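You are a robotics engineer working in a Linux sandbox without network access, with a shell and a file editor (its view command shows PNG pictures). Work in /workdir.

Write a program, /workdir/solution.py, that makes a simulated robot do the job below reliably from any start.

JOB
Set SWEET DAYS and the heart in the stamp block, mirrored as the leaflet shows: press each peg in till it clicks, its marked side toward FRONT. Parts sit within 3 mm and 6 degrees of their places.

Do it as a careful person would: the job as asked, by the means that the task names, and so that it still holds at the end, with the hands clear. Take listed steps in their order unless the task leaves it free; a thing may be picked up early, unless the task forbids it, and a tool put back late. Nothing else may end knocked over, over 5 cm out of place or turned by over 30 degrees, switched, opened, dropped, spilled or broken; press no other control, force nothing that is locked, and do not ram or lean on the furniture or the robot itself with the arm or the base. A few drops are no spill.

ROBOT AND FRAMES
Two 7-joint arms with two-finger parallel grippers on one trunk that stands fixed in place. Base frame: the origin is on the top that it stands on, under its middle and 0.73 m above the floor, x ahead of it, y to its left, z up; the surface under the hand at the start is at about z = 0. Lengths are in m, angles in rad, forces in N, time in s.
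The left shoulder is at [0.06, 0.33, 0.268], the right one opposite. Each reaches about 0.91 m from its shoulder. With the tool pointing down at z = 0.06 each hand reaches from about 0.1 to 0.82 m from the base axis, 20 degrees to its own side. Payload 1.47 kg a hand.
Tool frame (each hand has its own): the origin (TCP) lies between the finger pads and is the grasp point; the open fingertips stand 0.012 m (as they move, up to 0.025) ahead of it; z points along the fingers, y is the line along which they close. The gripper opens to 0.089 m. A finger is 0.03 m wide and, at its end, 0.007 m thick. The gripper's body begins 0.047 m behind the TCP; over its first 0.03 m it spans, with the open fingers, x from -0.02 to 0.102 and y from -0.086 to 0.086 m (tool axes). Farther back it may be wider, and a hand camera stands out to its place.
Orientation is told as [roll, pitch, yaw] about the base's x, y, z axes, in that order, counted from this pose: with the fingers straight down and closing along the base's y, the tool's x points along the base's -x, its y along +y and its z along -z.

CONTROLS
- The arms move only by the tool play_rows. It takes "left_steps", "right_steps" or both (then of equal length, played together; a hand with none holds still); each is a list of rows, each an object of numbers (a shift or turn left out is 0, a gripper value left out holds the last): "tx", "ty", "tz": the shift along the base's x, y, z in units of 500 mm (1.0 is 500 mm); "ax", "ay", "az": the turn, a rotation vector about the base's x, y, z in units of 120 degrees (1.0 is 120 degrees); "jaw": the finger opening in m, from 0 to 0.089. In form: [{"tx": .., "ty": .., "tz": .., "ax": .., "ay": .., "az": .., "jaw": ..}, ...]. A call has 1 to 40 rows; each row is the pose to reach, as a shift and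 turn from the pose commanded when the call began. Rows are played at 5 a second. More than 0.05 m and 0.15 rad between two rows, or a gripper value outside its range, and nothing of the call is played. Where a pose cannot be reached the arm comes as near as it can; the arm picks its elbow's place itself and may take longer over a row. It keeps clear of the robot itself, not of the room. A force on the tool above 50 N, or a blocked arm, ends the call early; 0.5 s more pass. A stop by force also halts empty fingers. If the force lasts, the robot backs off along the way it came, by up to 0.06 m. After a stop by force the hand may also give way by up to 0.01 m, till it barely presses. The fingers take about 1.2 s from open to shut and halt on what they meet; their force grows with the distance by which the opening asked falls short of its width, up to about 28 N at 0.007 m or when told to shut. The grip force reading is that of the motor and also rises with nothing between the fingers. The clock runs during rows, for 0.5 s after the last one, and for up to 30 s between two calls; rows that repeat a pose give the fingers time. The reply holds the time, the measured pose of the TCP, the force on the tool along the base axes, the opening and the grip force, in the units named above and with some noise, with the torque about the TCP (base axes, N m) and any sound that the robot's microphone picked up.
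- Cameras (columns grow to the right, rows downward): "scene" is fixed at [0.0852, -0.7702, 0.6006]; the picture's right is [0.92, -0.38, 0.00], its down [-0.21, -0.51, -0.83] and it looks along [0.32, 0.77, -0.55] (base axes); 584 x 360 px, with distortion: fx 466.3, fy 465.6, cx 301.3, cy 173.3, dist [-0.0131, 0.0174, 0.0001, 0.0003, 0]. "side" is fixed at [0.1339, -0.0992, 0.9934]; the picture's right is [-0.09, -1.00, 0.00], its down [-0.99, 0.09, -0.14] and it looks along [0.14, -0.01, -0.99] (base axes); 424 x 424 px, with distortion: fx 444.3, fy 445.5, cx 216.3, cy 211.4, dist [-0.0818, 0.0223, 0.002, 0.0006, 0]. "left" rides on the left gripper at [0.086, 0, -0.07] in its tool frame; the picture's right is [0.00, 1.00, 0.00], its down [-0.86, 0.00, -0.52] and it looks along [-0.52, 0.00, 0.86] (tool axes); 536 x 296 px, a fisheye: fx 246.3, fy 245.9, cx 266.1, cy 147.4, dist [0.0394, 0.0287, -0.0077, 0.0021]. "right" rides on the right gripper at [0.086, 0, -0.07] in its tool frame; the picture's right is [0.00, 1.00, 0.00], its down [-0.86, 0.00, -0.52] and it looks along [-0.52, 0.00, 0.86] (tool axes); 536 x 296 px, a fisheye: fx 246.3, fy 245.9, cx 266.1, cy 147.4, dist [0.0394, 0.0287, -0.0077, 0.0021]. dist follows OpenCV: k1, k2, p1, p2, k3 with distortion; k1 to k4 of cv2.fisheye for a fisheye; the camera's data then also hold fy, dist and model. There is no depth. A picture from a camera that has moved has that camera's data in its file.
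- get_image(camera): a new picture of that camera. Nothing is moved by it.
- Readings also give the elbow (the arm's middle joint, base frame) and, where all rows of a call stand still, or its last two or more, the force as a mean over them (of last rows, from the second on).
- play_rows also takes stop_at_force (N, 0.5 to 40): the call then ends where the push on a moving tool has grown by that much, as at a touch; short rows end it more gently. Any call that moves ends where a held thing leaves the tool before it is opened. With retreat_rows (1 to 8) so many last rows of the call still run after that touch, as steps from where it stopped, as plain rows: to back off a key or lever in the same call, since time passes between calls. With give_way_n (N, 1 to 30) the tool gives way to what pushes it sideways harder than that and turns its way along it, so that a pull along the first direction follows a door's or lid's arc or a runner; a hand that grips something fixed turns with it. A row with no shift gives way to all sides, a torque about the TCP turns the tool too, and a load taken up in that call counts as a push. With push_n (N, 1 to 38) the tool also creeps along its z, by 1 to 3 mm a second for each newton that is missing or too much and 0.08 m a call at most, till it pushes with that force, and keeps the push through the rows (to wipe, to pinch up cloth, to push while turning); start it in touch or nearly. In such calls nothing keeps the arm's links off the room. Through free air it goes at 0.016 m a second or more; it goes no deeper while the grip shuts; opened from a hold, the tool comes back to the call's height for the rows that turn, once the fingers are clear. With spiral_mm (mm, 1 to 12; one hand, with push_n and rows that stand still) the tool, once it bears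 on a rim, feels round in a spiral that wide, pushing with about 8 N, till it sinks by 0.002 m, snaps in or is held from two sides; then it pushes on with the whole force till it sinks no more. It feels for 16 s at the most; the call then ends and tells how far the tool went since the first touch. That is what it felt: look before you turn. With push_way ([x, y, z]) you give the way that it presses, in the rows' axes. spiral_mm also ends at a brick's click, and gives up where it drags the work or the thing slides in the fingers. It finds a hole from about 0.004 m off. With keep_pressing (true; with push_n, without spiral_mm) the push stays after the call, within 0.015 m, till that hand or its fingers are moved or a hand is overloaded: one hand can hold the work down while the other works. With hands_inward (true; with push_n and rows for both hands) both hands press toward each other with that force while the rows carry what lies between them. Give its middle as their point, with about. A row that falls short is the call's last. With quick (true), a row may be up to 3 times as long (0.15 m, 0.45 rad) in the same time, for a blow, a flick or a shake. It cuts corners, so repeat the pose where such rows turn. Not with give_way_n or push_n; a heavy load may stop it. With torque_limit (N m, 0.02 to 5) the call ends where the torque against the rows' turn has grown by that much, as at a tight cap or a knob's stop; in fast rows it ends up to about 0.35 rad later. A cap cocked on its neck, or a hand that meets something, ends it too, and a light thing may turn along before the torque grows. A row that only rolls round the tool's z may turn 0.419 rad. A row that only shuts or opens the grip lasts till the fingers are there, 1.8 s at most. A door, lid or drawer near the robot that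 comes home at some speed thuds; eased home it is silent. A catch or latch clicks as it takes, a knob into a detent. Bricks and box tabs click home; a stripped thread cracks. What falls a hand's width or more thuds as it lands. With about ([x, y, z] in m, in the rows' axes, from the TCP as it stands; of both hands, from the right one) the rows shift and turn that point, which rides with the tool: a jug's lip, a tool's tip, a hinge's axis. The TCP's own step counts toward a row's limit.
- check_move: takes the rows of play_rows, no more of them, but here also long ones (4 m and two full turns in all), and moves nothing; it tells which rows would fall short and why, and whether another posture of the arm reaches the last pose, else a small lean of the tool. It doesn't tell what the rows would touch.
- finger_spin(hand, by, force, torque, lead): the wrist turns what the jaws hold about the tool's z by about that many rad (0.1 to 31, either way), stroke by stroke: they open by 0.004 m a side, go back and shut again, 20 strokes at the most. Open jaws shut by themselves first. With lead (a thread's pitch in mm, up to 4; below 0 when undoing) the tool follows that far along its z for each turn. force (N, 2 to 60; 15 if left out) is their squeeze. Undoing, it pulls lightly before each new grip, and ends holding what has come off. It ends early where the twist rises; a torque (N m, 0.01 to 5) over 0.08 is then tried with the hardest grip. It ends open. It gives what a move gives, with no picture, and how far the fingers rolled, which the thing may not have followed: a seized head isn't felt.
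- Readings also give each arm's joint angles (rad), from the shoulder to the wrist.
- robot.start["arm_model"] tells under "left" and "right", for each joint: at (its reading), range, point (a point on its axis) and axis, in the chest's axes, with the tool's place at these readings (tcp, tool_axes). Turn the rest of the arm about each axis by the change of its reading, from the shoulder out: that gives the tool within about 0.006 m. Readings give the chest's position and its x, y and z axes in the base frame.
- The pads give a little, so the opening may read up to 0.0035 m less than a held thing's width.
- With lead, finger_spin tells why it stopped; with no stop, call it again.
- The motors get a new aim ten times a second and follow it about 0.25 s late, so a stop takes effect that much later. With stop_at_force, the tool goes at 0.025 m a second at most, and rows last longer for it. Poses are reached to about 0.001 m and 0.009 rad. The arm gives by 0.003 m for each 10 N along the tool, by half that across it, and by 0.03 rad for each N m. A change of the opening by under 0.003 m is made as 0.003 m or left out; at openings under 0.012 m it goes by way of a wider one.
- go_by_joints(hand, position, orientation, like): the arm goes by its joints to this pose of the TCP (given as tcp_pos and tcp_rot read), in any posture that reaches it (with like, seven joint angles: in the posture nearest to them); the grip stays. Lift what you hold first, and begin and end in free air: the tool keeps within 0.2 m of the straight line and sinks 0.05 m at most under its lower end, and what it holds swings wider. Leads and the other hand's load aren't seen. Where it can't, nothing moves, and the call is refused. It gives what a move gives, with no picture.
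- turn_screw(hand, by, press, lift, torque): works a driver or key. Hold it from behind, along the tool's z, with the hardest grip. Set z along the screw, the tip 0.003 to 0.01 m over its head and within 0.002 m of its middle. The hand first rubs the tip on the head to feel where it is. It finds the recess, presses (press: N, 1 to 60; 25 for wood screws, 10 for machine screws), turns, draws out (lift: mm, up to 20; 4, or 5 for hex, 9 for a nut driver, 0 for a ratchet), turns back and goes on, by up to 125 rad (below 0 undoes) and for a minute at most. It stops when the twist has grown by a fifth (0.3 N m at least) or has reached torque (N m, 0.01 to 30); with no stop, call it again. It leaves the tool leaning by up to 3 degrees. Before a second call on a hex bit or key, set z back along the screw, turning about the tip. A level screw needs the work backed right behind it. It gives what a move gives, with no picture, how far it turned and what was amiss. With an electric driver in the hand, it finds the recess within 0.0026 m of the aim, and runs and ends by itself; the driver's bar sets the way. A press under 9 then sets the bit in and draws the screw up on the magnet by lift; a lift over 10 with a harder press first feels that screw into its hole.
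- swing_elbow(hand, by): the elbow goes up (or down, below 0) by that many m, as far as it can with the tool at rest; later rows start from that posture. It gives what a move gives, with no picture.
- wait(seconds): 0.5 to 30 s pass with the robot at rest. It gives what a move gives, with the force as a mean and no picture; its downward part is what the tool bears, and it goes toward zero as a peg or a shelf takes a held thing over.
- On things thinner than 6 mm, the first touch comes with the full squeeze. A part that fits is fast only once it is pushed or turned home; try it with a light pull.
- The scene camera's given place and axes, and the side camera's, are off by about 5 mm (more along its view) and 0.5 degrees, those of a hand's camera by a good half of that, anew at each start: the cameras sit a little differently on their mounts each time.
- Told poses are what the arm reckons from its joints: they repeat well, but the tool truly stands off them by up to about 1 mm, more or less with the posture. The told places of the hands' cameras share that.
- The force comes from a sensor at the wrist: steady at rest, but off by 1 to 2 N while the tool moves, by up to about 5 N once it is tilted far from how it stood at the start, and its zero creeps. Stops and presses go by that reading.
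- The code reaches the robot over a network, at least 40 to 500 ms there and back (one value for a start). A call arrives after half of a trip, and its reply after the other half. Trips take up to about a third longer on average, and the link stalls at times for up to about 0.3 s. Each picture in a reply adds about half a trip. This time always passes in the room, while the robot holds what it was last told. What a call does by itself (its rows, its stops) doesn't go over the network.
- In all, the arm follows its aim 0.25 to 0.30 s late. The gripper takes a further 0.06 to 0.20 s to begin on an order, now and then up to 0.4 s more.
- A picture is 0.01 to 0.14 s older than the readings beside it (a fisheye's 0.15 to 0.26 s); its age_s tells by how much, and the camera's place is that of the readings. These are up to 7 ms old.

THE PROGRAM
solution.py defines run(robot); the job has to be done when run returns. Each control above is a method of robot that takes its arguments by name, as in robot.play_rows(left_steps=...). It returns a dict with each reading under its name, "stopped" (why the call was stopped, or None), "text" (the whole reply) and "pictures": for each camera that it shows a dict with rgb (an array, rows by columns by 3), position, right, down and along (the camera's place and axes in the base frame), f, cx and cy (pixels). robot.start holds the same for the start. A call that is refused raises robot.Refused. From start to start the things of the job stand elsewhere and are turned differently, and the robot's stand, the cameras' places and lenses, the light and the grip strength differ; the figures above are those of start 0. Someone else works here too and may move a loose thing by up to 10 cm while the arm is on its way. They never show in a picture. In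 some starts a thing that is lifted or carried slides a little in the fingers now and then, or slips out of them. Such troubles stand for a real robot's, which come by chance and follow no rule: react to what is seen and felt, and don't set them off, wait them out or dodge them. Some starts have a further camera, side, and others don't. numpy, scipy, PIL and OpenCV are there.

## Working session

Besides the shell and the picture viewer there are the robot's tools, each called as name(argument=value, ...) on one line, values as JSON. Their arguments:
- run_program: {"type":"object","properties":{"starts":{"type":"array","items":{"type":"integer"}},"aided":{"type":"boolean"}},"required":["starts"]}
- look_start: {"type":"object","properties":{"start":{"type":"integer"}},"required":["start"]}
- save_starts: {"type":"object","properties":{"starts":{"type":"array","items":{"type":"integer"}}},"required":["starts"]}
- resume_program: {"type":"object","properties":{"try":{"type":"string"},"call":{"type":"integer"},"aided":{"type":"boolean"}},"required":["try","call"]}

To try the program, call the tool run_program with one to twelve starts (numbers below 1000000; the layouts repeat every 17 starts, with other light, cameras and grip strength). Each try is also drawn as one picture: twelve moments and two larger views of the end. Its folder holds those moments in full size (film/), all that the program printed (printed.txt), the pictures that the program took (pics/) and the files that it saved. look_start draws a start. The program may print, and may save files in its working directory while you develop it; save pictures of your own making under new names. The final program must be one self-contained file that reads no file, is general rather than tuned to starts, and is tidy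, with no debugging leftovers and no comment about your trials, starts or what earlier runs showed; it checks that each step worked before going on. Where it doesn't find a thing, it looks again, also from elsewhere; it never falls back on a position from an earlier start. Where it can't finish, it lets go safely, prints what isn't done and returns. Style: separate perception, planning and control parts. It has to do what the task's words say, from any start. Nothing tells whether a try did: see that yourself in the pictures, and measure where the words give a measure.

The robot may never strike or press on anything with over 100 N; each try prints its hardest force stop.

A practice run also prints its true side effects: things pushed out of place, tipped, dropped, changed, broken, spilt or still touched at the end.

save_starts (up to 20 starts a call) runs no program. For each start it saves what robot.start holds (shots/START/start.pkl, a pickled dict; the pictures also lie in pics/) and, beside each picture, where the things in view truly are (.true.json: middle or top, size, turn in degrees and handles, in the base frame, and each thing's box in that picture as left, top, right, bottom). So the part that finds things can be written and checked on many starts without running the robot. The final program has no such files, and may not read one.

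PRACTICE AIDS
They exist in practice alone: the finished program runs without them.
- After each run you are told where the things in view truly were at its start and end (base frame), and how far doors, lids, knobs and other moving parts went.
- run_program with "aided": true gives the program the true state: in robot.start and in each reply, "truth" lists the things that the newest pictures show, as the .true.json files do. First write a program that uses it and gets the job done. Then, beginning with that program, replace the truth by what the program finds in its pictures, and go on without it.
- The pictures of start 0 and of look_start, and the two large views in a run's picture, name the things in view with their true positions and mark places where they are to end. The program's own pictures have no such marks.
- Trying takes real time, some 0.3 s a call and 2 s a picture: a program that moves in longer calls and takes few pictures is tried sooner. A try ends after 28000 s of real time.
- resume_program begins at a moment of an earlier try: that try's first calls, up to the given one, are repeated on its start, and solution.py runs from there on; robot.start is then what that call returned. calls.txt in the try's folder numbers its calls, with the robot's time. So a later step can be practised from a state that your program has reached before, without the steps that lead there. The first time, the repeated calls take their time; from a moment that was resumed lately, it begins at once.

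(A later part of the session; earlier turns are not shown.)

View /tmp/scene_m0.png

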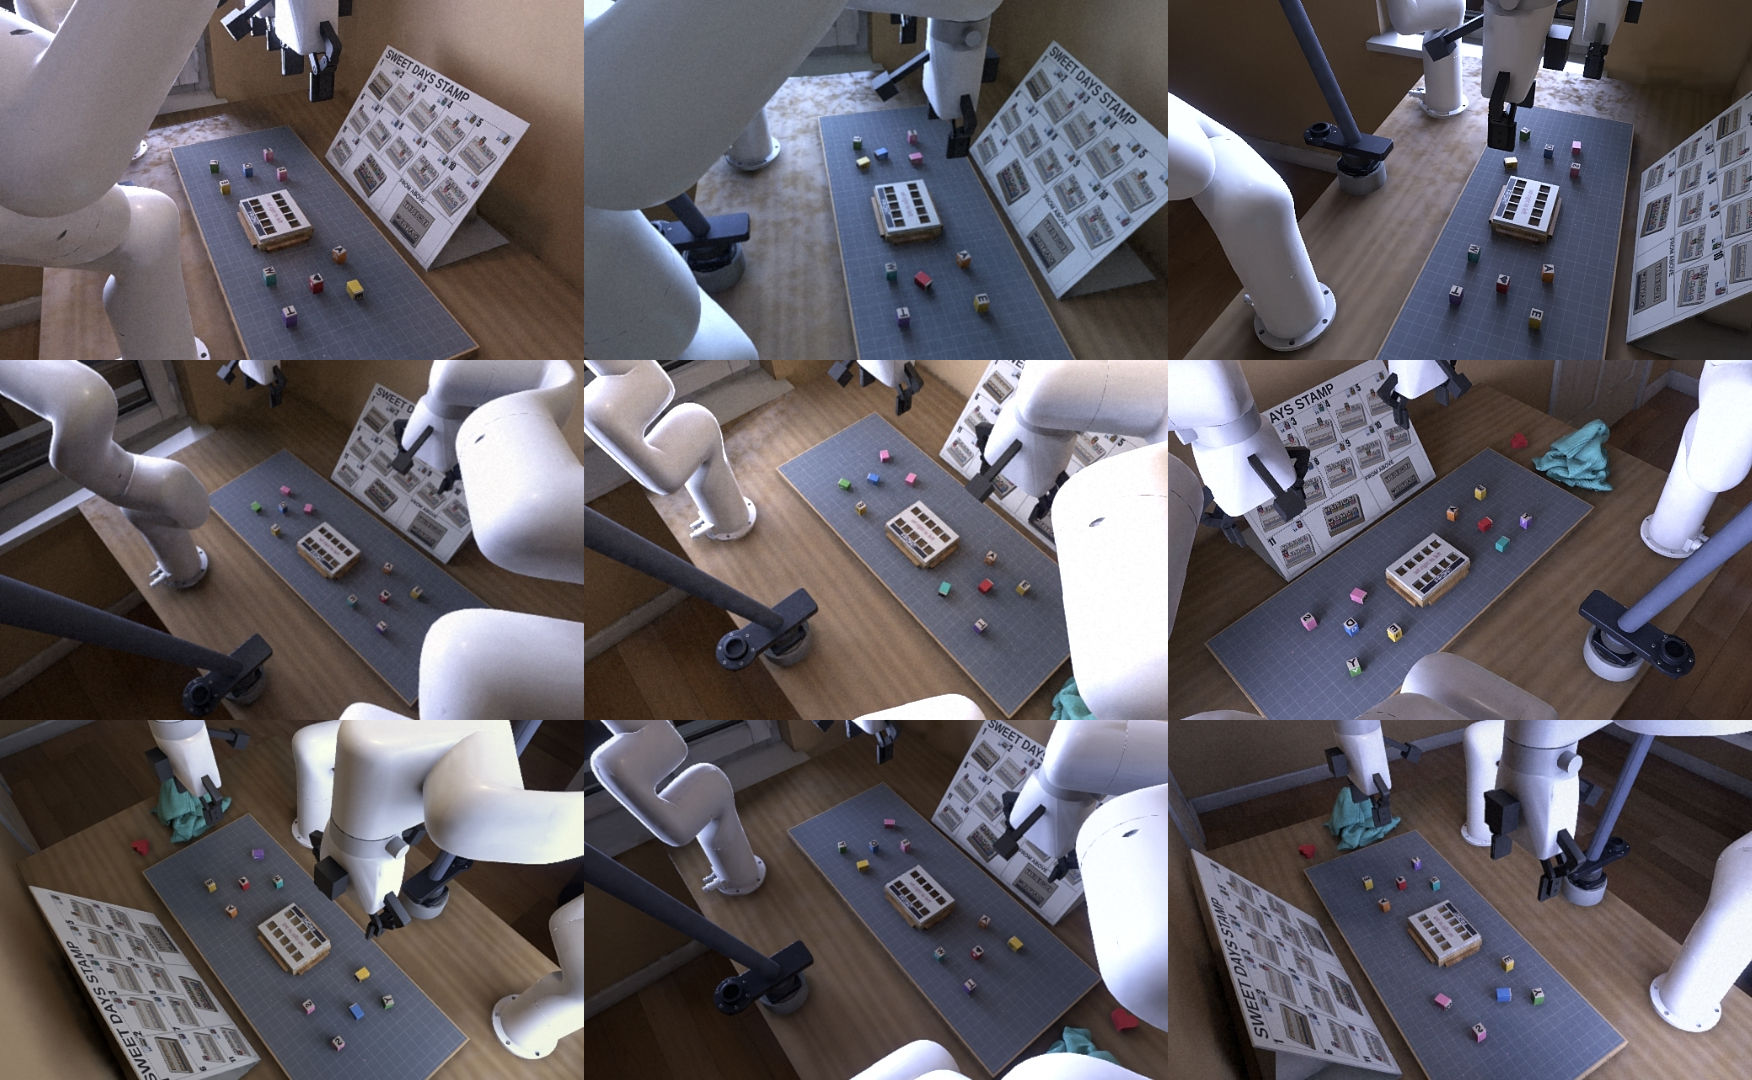

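View /tmp/scene_m1.png

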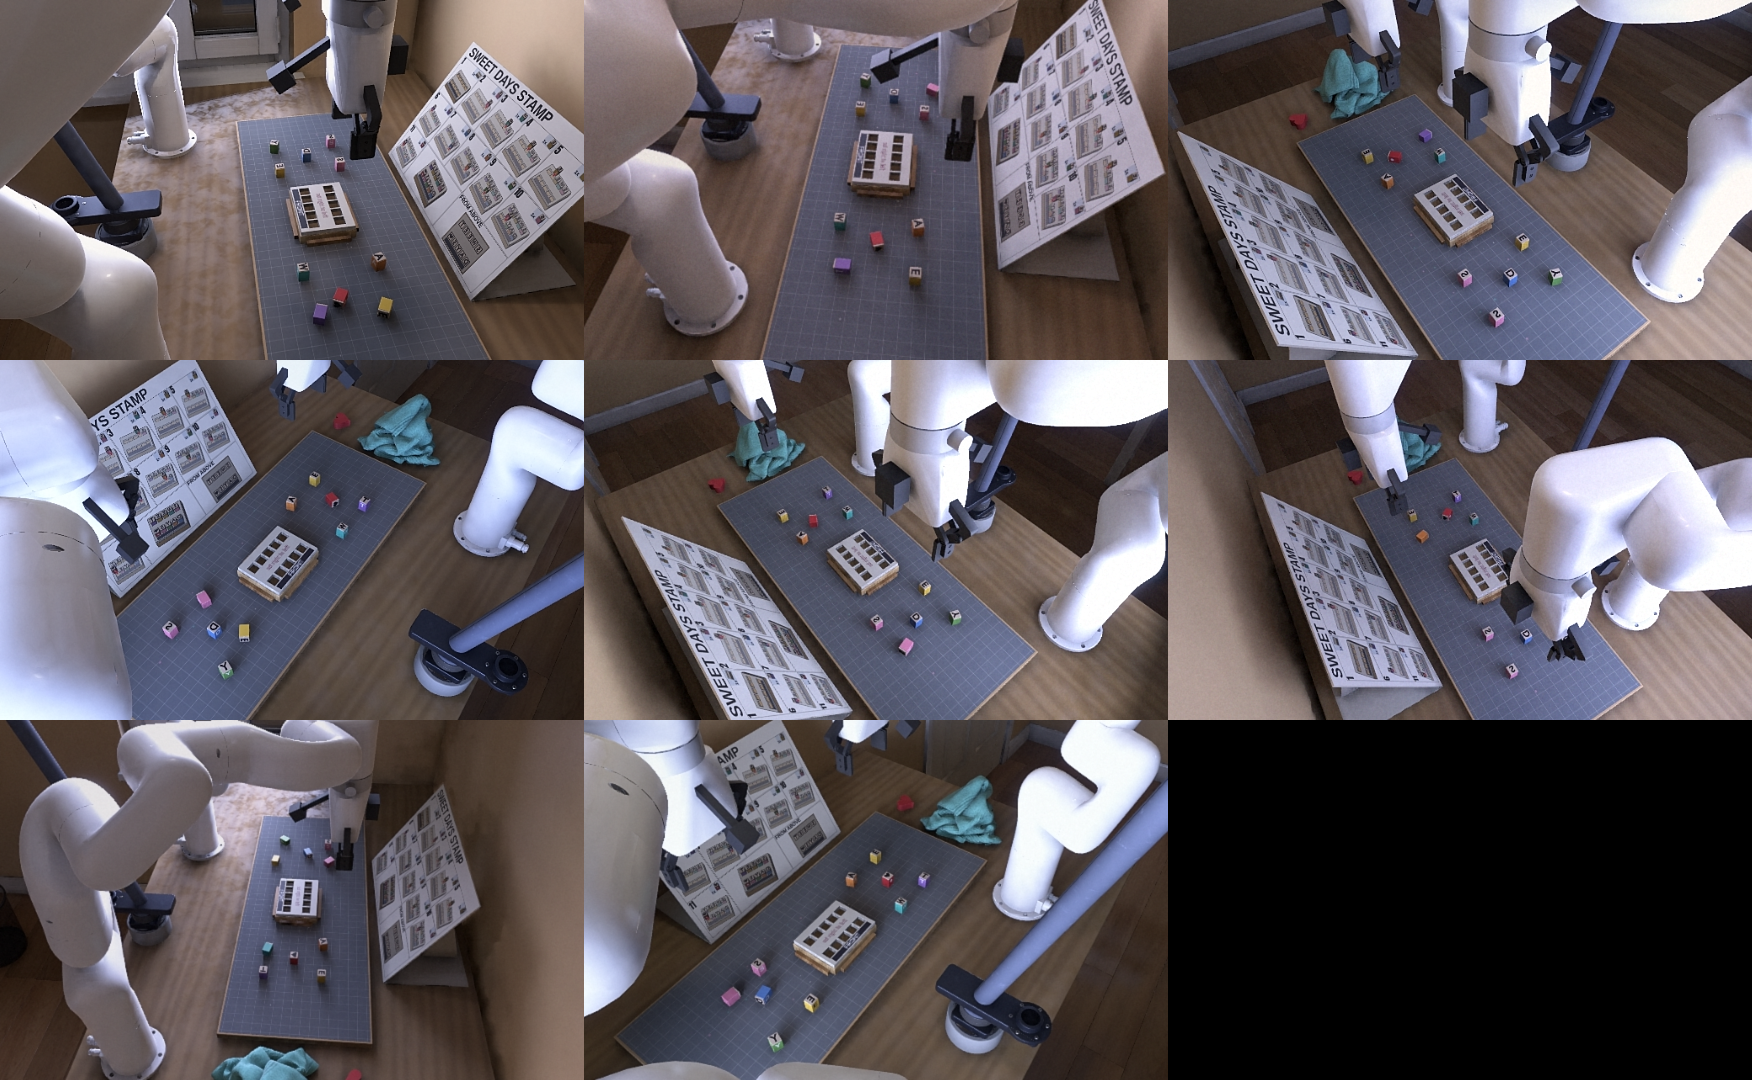

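```bash
mkdir -p /workdir/dev; cd /workdir; cat > dev/base.py <<'EOF'
import numpy as np, cv2, pickle, json
from scipy.spatial.transform import Rotation as Rot
R0 = np.diag([-1.0, 1.0, -1.0])
def rot(rpy): return Rot.from_euler('xyz', rpy).as_matrix() @ R0
def rpy(R): return Rot.from_matrix(R @ R0).as_euler('xyz')
class Arm:
    def __init__(s, robot, side):
        s.robot, s.side = robot, side
        s.take(robot.start); s.sync()
    def take(s, r):
        s.r = r
        s.p = np.array(r[s.side+'_tcp_pos']); s.R = rot(r[s.side+'_tcp_rot'])
        s.f = np.array(r[s.side+'_wrist_force']); s.w = r[s.side+'_width']; s.q=np.array(r[s.side+'_joint angles'])
    def sync(s): s.cp, s.cR = s.p.copy(), s.R.copy()
    def rows(s, way, step=0.04, turn=0.14, jaw=None, hold=0):
        out=[]; p,R=s.cp,s.cR
        for (p1,R1) in way:
            p1=np.array(p1,float); R1 = R if R1 is None else R1
            rv=Rot.from_matrix(R1@R.T).as_rotvec()
            n=max(1,int(np.ceil(max(np.linalg.norm(p1-p)/step,np.linalg.norm(rv)/turn))))
            for i in range(1,n+1): out.append((p+(p1-p)*i/n, Rot.from_rotvec(rv*i/n).as_matrix()@R))
            p,R=p1,R1
        out+= [out[-1]]*hold
        return out
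    def enc(s, poses, jaw=None):
        rows=[]
        for p,R in poses:
            d=(p-s.cp)/0.5; a=Rot.from_matrix(R@s.cR.T).as_rotvec()/np.radians(120)
            row=dict(tx=d[0],ty=d[1],tz=d[2],ax=a[0],ay=a[1],az=a[2])
            if jaw is not None: row['jaw']=jaw
            rows.append({k:float(v) for k,v in row.items()})
        return rows
    def path(s, way, step=0.04, turn=0.14, jaw=None, hold=0, **kw):
        poses=s.rows(way,step,turn,hold=hold)
        while poses:
            part,poses=poses[:20 if len(poses)>20 else 40],poses[20 if len(poses)>20 else 40:]
            r=s.robot.play_rows(**{s.side+'_steps':s.enc(part,jaw)},**kw)
            s.take(r)
            if r['stopped'] or 'push_n' in kw:
                print('STOP',r['stopped']); s.sync(); return r
            s.cp,s.cR=part[-1]
        return r
    def go(s,p,R=None,**kw): return s.path([(p,R)],**kw)
    def jaw(s,w,**kw): return s.path([(s.cp,s.cR)],jaw=w,**kw)
    def pic(s):
        r=s.robot.get_image(camera=s.side); return r['pictures'][s.side]
def truth(r,T=None):
    T={} if T is None else T
    tr=r['truth']
    return tr
EOF
cat dev/base.py > solution.py; cat >> solution.py <<'EOF'
def run(robot):
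    print(robot.start['truth'])
    L,Rr=Arm(robot,'left'),Arm(robot,'right')
    r=L.go([0.30,0.30,0.32]); print(r['text']); print(r.keys(), list(r['pictures']))
    # leaflet: normal faces the robot and up
    for y,z,x in [(-0.2,0.12,0.47),(-0.1,0.12,0.47),(0.0,0.12,0.47),(0.0,0.2,0.52),(-0.1,0.2,0.52),(-0.2,0.2,0.52)]:
        r=Rr.go([x,y,z],rot([0,-0.3,0]),hold=1); Rr.pic()
    print(r['text'])
    Rr.go([0.4,-0.2,0.2],rot([0,0,0]))
    for p in [(0.31,-0.1,0.16),(0.34,-0.1,0.09),(0.38,-0.24,0.075),(0.315,-0.285,0.075),(0.25,-0.24,0.075),(0.25,-0.33,0.075),(0.37,-0.32,0.075),(0.38,0.04,0.075),(0.25,0.04,0.075),(0.315,0.085,0.075)]:
        r=Rr.go(p,hold=1); Rr.pic()
    r=Rr.go([0.34,-0.1,0.1],hold=1)
    for w in (0.04,0.018,0.0):
        r=Rr.jaw(w); print(r['text']); Rr.pic(); robot.get_image(camera='scene')
    r=robot.check_move(right_steps=[dict(az=0.75),dict(az=1.5),dict(az=2.25)]); print(r)
    r=robot.check_move(right_steps=[dict(az=-0.75),dict(az=-1.5),dict(az=-2.25)]); print(r)
EOF
```

```text
(no output)
```

run_program(starts=[0], aided=true)

```text
start 0: the program ran to its end; ended at 39 s after 46 calls; force stops 0; side effects: none; picture: runs/002_start0/film.png
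truly, at the start (base frame, m): pink letter peg middle [0.38, 0.13, 0.032], turned 0.0 degrees; teal letter peg middle [0.25, -0.24, 0.032], turned -90.0 degrees; yellow letter peg middle [0.25, 0.04, 0.032], turned -90.0 degrees; yellow letter peg middle [0.369, -0.319, 0.027], turned -92.0 degrees; purple letter peg middle [0.25, -0.33, 0.032], turned -180.0 degrees; blue letter peg middle [0.315, 0.085, 0.032], turned -90.0 degrees; orange letter peg middle [0.38, -0.24, 0.032], turned -75.0 degrees; green letter peg middle [0.25, 0.13, 0.032], turned -110.0 degrees; pink letter peg middle [0.38, 0.04, 0.032], turned -90.0 degrees; red heart peg middle [0.315, -0.285, 0.032], turned -90.0 degrees; stamp block middle [0.31, -0.1, 0.033], turned -90.0 degrees; grey project board middle [0.33, -0.1, 0.014], turned -90.0 degrees; stamp leaflet middle [0.615, -0.1, 0.133], turned -90.0 degrees
truly, at the end (base frame, m): pink letter peg middle [0.38, 0.13, 0.032], turned 0.0 degrees; teal letter peg middle [0.25, -0.24, 0.032], turned -90.0 degrees; yellow letter peg middle [0.25, 0.04, 0.032], turned -90.0 degrees; yellow letter peg middle [0.369, -0.319, 0.027], turned -92.0 degrees; purple letter peg middle [0.25, -0.33, 0.032], turned -180.0 degrees; blue letter peg middle [0.326, 0.0, 0.032], turned -77.0 degrees; orange letter peg middle [0.38, -0.24, 0.032], turned -75.0 degrees; green letter peg middle [0.25, 0.13, 0.032], turned -110.0 degrees; pink letter peg middle [0.38, 0.04, 0.032], turned -90.0 degrees; red heart peg middle [0.315, -0.285, 0.032], turned -90.0 degrees; stamp block middle [0.31, -0.1, 0.033], turned -90.0 degrees; grey project board middle [0.33, -0.1, 0.014], turned -90.0 degrees; stamp leaflet middle [0.615, -0.1, 0.133], turned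 -90.0 degrees
tilt': 0, 'foot_top_z': [0.018, 0.045]}, {'name': 'stamp block', 'centre': [0.31, -0.1, 0.033], 'size': [0.132, 0.104, 0.029], 'yaw': -90.0, 'tilt': 0, 'foot_top_z': [0.018, 0.047]}, {'name': 'grey project board', 'centre': [0.33, -0.1, 0.014], 'size': [0.76, 0.32, 0.028], 'yaw': -90.0, 'tilt': 0, 'foot_top_z': [0.0, 0.028]}, {'name': 'stamp leaflet', 'centre': [0.615, -0.1, 0.133], 'size': [0.42, 0.193, 0.265], 'yaw': -90.0, 'tilt': 0, 'foot_top_z': [0.0, 0.265]}], 'pictures': {}}
{'stopped': None, 'text': 'every row is in reach', 'every row is in reach': '', 'truth': [{'name': 'pink letter peg', 'centre': [0.38, 0.13, 0.032], 'size': [0.018, 0.018, 0.027], 'yaw': 0.0, 'tilt': 0, 'foot_top_z': [0.018, 0.045]}, {'name': 'teal letter peg', 'centre': [0.25, -0.24, 0.032], 'size': [0.018, 0.018, 0.027], 'yaw': -90.0, 'tilt': 0, 'foot_top_z': [0.018, 0.045]}, {'name': 'yellow letter peg', 'centre': [0.25, 0.04, 0.032], 'size': [0.018, 0.018, 0.027], 'yaw': -90.0, 'tilt': 0, 'foot_top_z': [0.018, 0.045]}, {'name': 'yellow letter peg', 'centre': [0.369, -0.319, 0.027], 'size': [0.018, 0.018, 0.027], 'yaw': -92.0, 'tilt': 90, 'foot_top_z': [0.018, 0.036]}, {'name': 'purple letter peg', 'centre': [0.25, -0.33, 0.032], 'size': [0.018, 0.018, 0.027], 'yaw': -180.0, 'tilt': 0, 'foot_top_z': [0.018, 0.045]}, {'name': 'blue letter peg', 'centre': [0.326, 0.0, 0.032], 'size': [0.018, 0.018, 0.027], 'yaw': -77.0, 'tilt': 0, 'foot_top_z': [0.018, 0.045]}, {'name': 'orange letter peg', 'centre': [0.38, -0.24, 0.032], 'size': [0.018, 0.018, 0.027], 'yaw': -75.0, 'tilt': 0, 'foot_top_z': [0.018, 0.045]}, {'name': 'green letter peg', 'centre': [0.25, 0.13, 0.032], 'size': [0.018, 0.018, 0.027], 'yaw': -110.0, 'tilt': 0, 'foot_top_z': [0.018, 0.045]}, {'name': 'pink letter peg',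 'centre': [0.38, 0.04, 0.032], 'size': [0.018, 0.018, 0.027], 'yaw': -90.0, 'tilt': 0, 'foot_top_z': [0.018, 0.045]}, {'name': 'red heart peg', 'centre': [0.315, -0.285, 0.032], 'size': [0.018, 0.018, 0.027], 'yaw': -90.0, 'tilt': 0, 'foot_top_z': [0.018, 0.045]}, {'name': 'stamp block', 'centre': [0.31, -0.1, 0.033], 'size': [0.132, 0.104, 0.029], 'yaw': -90.0, 'tilt': 0, 'foot_top_z': [0.018, 0.047]}, {'name': 'grey project board', 'centre': [0.33, -0.1, 0.014], 'size': [0.76, 0.32, 0.028], 'yaw': -90.0, 'tilt': 0, 'foot_top_z': [0.0, 0.028]}, {'name': 'stamp leaflet', 'centre': [0.615, -0.1, 0.133], 'size': [0.42, 0.193, 0.265], 'yaw': -90.0, 'tilt': 0, 'foot_top_z': [0.0, 0.265]}], 'pictures': {}}
```

```bash
cd /workdir; ls runs/002_start0 runs/002_start0/pics | head -80; cat runs/002_start0/calls.txt | cut -c1-150; cut -c1-400 runs/002_start0/printed.txt | head -70
```

```text
runs/002_start0:
calls.txt
film
film.png
pics
printed.txt
solution.py

runs/002_start0/pics:
000_left.json
000_left.png
000_right.json
000_right.png
000_scene.json
000_scene.png
000_side.json
000_side.png
003_right.json
003_right.png
006_right.json
006_right.png
008_right.json
008_right.png
010_right.json
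010_right.png
012_right.json
012_right.png
015_right.json
015_right.png
018_right.json
018_right.png
020_right.json
020_right.png
023_right.json
023_right.png
025_right.json
025_right.png
027_right.json
027_right.png
029_right.json
029_right.png
032_right.json
032_right.png
034_right.json
034_right.png
037_right.json
037_right.png
039_right.json
039_right.png
043_right.json
043_right.png
044_scene.json
044_scene.png
046_right.json
046_right.png
047_scene.json
047_scene.png
049_right.json
049_right.png
050_scene.json
050_scene.png
1 2.0 s play_rows
2 4.4 s play_rows
3 4.5 s get_image
4 6.2 s play_rows
5 6.2 s get_image
6 7.8 s play_rows
7 7.9 s get_image
8 9.3 s play_rows
9 9.5 s get_image
10 10.9 s play_rows
11 11.1 s get_image
12 12.7 s play_rows
13 12.8 s get_image
14 14.1 s play_rows
15 15.7 s play_rows
16 15.8 s get_image
17 17.1 s play_rows
18 17.2 s get_image
19 18.9 s play_rows
20 19.0 s get_image
21 20.3 s play_rows
22 20.4 s get_image
23 21.7 s play_rows
24 21.8 s get_image
25 23.4 s play_rows
26 23.5 s get_image
27 25.1 s play_rows
28 25.3 s get_image
29 28.3 s play_rows
30 28.4 s get_image
31 30.2 s play_rows
32 30.4 s get_image
33 31.7 s play_rows
34 31.8 s get_image
35 33.7 s play_rows
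36 35.3 s play_rows
37 35.5 s get_image
38 35.6 s get_image
39 36.9 s play_rows
40 37.0 s get_image
41 37.2 s get_image
42 38.5 s play_rows
43 38.6 s get_image
44 38.8 s get_image
45 39.0 s check_move
46 39.1 s check_move
[{'name': 'pink letter peg', 'centre': [0.38, 0.13, 0.032], 'size': [0.018, 0.018, 0.027], 'yaw': 0.0, 'tilt': 0, 'foot_top_z': [0.018, 0.045]}, {'name': 'teal letter peg', 'centre': [0.25, -0.24, 0.032], 'size': [0.018, 0.018, 0.027], 'yaw': -90.0, 'tilt': 0, 'foot_top_z': [0.018, 0.045]}, {'name': 'yellow letter peg', 'centre': [0.25, 0.04, 0.032], 'size': [0.018, 0.018, 0.027], 'yaw': -90.0, 't
t: 2.0
left_tcp_pos: [0.2998, 0.2995, 0.3198]
left_tcp_rot: [-0.002, 0.0, 0.002]
left_wrist_force: [0.1, 0.0, -0.1]
left_wrist_torque: [-0.01, 0.02, 0.0]
left_width: 0.0889
left_grip_force: 0.1
left_joint angles: [0.682, -0.899, -0.34, 2.433, -0.262, 1.576, -2.677]
left_elbow: [-0.0831, 0.4692, 0.489]
right_tcp_pos: [0.3233, -0.2215, 0.3636]
right_tcp_rot: [0.0, 0.0, 0.0]
right_wrist_force: [-0.2, -0.1, 0.0]
right_wrist_torque: [0.01, -0.03, 0.0]
right_width: 0.0889
right_grip_force: 0.1
right_joint angles: [1.072, -0.738, -0.424, 2.206, -0.281, 1.627, -2.409]
right_elbow: [0.002, -0.482, 0.517]
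left joints allow a turn about the tool's z of: [1.92, -6.283]
chest position: [0.0, -0.0001, 0.2679]
chest axes: [[1.0, 0.0001, 0.0], [-0.0001, 1.0, 0.0], [0.0, 0.0, 1.0]]
dict_keys(['stopped', 'text', 't', 'left_tcp_pos', 'left_tcp_rot', 'left_wrist_force', 'left_wrist_torque', 'left_width', 'left_grip_force', 'left_joint angles', 'left_elbow', 'right_tcp_pos', 'right_tcp_rot', 'right_wrist_force', 'right_wrist_torque', 'right_width', 'right_grip_force', 'right_joint angles', 'right_elbow', "left joints allow a turn about the tool's z of", 'chest position', 'chest 
t: 12.7
left_tcp_pos: [0.2999, 0.2994, 0.3199]
left_tcp_rot: [0.0, 0.0, 0.0]
left_wrist_force: [0.0, -0.1, -0.2]
left_wrist_torque: [0.02, 0.01, 0.0]
left_width: 0.0889
left_grip_force: 0.2
left_joint angles: [0.682, -0.897, -0.339, 2.433, -0.264, 1.578, -2.677]
left_elbow: [-0.0831, 0.4692, 0.489]
right_tcp_pos: [0.5196, -0.2004, 0.1998]
right_tcp_rot: [0.0, -0.3, 0.002]
right_wrist_force: [-0.2, 0.4, -0.2]
right_wrist_torque: [-0.04, -0.05, -0.02]
right_width: 0.0889
right_grip_force: 0.0
right_joint angles: [1.096, -0.164, -0.782, 2.344, -0.34, 0.653, -2.594]
right_elbow: [0.0878, -0.3571, 0.563]
right joints allow a turn about the tool's z of: [5.76, -0.873]
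chest position: [0.0, -0.0001, 0.2679]
chest axes: [[1.0, 0.0, 0.0], [0.0, 1.0, 0.0], [0.0, 0.0, 1.0]]
t: 35.3
left_tcp_pos: [0.2999, 0.2997, 0.3197]
left_tcp_rot: [0.0, 0.0, 0.002]
left_wrist_force: [0.0, 0.0, 0.0]
left_mean force: [0.04, 0.02, 0.05]
left_wrist_torque: [-0.01, 0.01, 0.01]
left_width: 0.0889
left_grip_force: 0.1
left_joint angles: [0.682, -0.899, -0.34, 2.433, -0.264, 1.578, -2.677]
left_elbow: [-0.0831, 0.4692, 0.489]
right_tcp_pos: [0.3398, -0.1, 0.0997]
right_tcp_rot: [-0.003, 0.0, 0.002]
right_wrist_force: [-0.1, -0.2, 0.5]
right_mean force: [-0.13, -0.19, 0.41]
right_wrist_torque: [0.03, -0.02, -0.01]
right_width: 0.0392
right_grip_force: 0.0
right_joint angles: [1.316, -0.169, -0.639, 2.601, -0.162, 0.688, -2.332]
right_elbow: [0.088, -0.3451, 0.5639]
right joints allow a turn about the tool's z of: [5.411, -1.396]
chest position: [0.0, -0.0001, 0.2679]
chest axes: [[1.0, 0.0, 0.0], [0.0, 1.0, 0.0], [0.0, 0.0, 1.0]]
t: 36.9
left_tcp_pos: [0.2999, 0.2997, 0.3197]
left_tcp_rot: [0.0, 0.0, 0.002]
left_wrist_force: [0.0, 0.0, 0.0]
left_mean force: [0.0, 0.01, 0.04]
left_wrist_torque: [-0.01, 0.01, 0.01]
```

View /workdir/runs/002_start0/film.png

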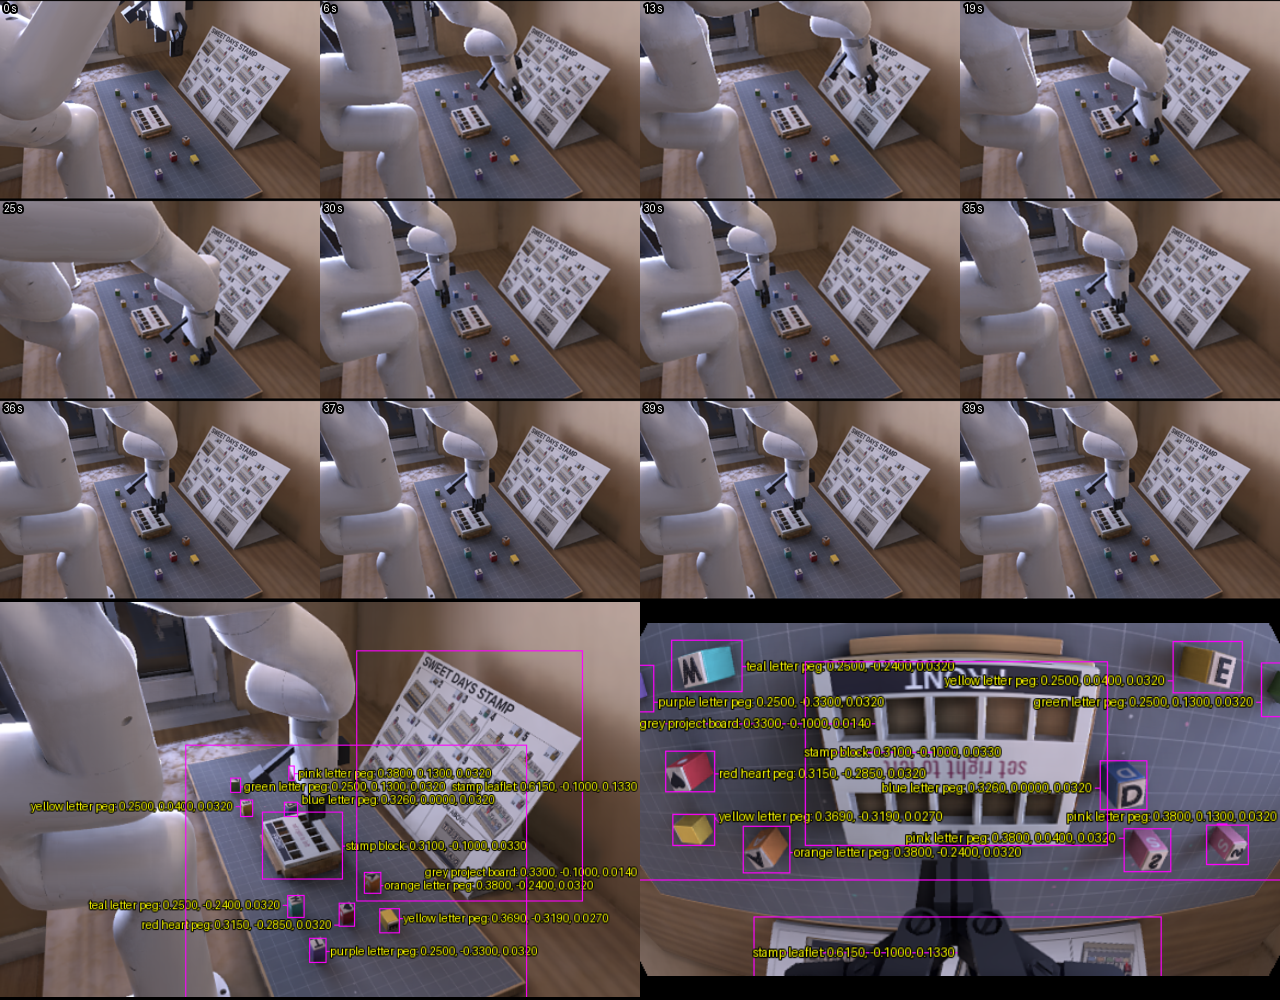

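```bash
cd /workdir; cat > dev/mos.py <<'EOF'
import sys
from PIL import Image, ImageDraw
def mos(files,out,cols=2,scale=1.6,rot=False,crop=None):
    ims=[Image.open(f).convert('RGB') for f in files]
    if crop: ims=[i.crop(crop) for i in ims]
    if rot: ims=[i.rotate(180) for i in ims]
    ims=[i.resize((int(i.width*scale),int(i.height*scale)),Image.LANCZOS) for i in ims]
    w=max(i.width for i in ims);h=max(i.height for i in ims)
    M=Image.new('RGB',(w*cols,h*((len(ims)+cols-1)//cols)))
    for k,i in enumerate(ims):
        ImageDraw.Draw(i).text((3,3),files[k].split('/')[-1],fill=(255,255,0))
        M.paste(i,((k%cols)*w,(k//cols)*h))
    M.save(out)
EOF
python3 -c "
import sys; sys.path.insert(0,'dev')
from mos import mos
P='runs/002_start0/pics/%03d_right.png'
mos([P%i for i in (3,8,10,15)],'/tmp/a.png',2,1.8,rot=True)
mos([P%i for i in (18,20,23,25,27,29,32,34,37)],'/tmp/b.png',3,1.2)
"
```

```text
(no output)
```

View /tmp/a.png

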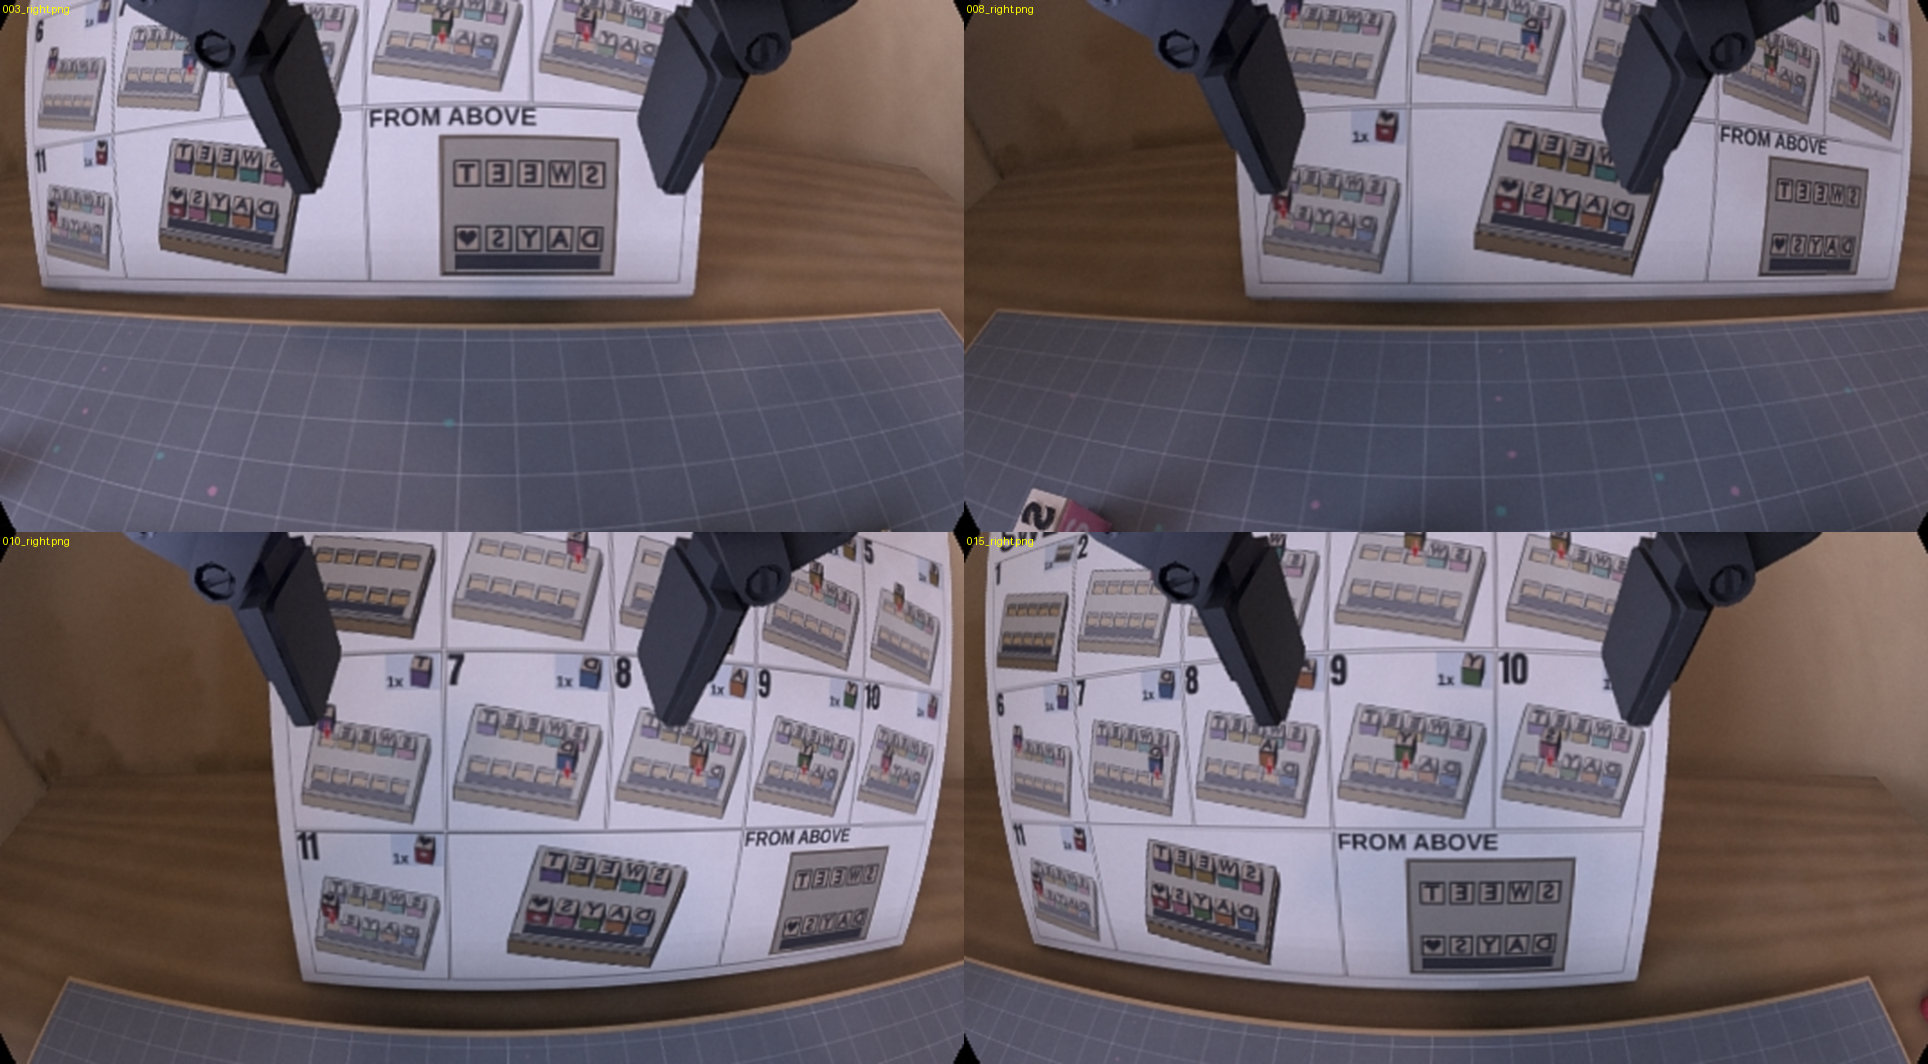

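View /tmp/b.png

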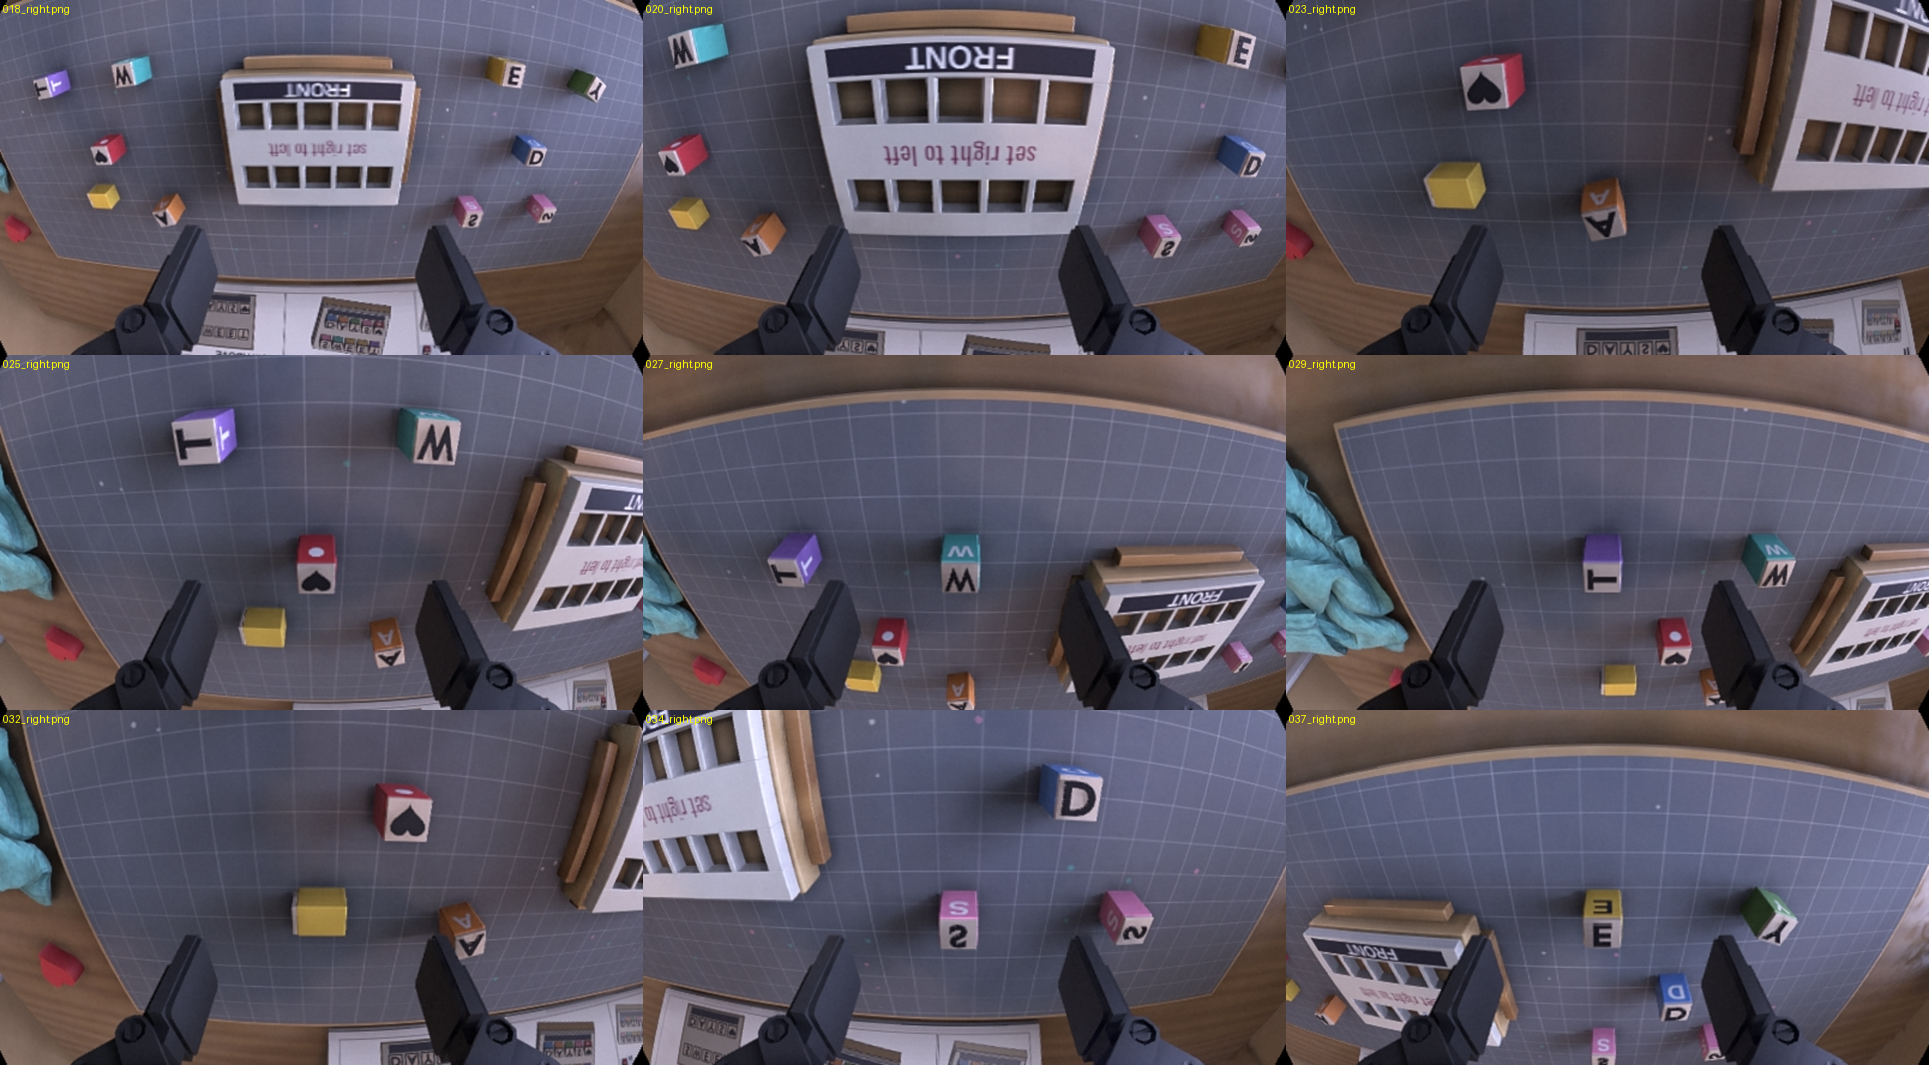

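```bash
cd /workdir; cat > dev/cam.py <<'EOF'
import numpy as np, cv2, json
from PIL import Image
def load(path):
    d=json.load(open(path.replace('.png','.json'))); d['rgb']=np.array(Image.open(path).convert('RGB')); return d
def proj(c,P):
    P=np.asarray(P,float); Q=(P-np.array(c['position']))@np.array([c['right'],c['down'],c['along']]).T
    k=c['dist']
    if c['model']=='fisheye':
        r=np.hypot(Q[...,0],Q[...,1])+1e-12; t=np.arctan2(r,Q[...,2]); t2=t*t
        s=t*(1+t2*(k[0]+t2*(k[1]+t2*(k[2]+t2*k[3]))))/r
        x,y=Q[...,0]*s,Q[...,1]*s
    else:
        x,y=Q[...,0]/Q[...,2],Q[...,1]/Q[...,2]; r2=x*x+y*y; s=1+r2*(k[0]+r2*(k[1]+r2*k[4]))
        x,y=x*s+2*k[2]*x*y+k[3]*(r2+2*x*x), y*s+k[2]*(r2+2*y*y)+2*k[3]*x*y
    return np.stack([c['f']*x+c['cx'],c['fy']*y+c['cy']],-1)
def ortho(c,o,u,v,w,h,res):
    a=(np.arange(w)-(w-1)/2)*res; b=(np.arange(h)-(h-1)/2)*res
    P=np.array(o)+a[None,:,None]*np.array(u,float)+b[:,None,None]*np.array(v,float)
    uv=proj(c,P).astype(np.float32)
    return cv2.remap(c['rgb'],uv[...,0],uv[...,1],cv2.INTER_CUBIC)
EOF
python3 -c "
import sys; sys.path.insert(0,'dev')
from cam import *
c=load('runs/002_start0/pics/020_right.png')
im=ortho(c,[0.31,-0.1,0.047],[0,-1,0],[-1,0,0],1600,1300,0.0001).copy()
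for k in range(0,1600,100): cv2.line(im,(k,0),(k,1300),(0,255,0),1); cv2.putText(im,str((k-800)//10),(k+2,15),0,0.5,(255,255,0))
for k in range(50,1300,100): cv2.line(im,(0,k),(1600,k),(0,255,0),1); cv2.putText(im,str((650-k)//10),(2,k-2),0,0.5,(255,255,0))
Image.fromarray(im).save('/tmp/a.png')
from mos import mos
mos(['runs/002_start0/pics/%03d_right.png'%i for i in (39,43,46,49)],'/tmp/b.png',2,1.5)
"
```

```text
(no output)
```

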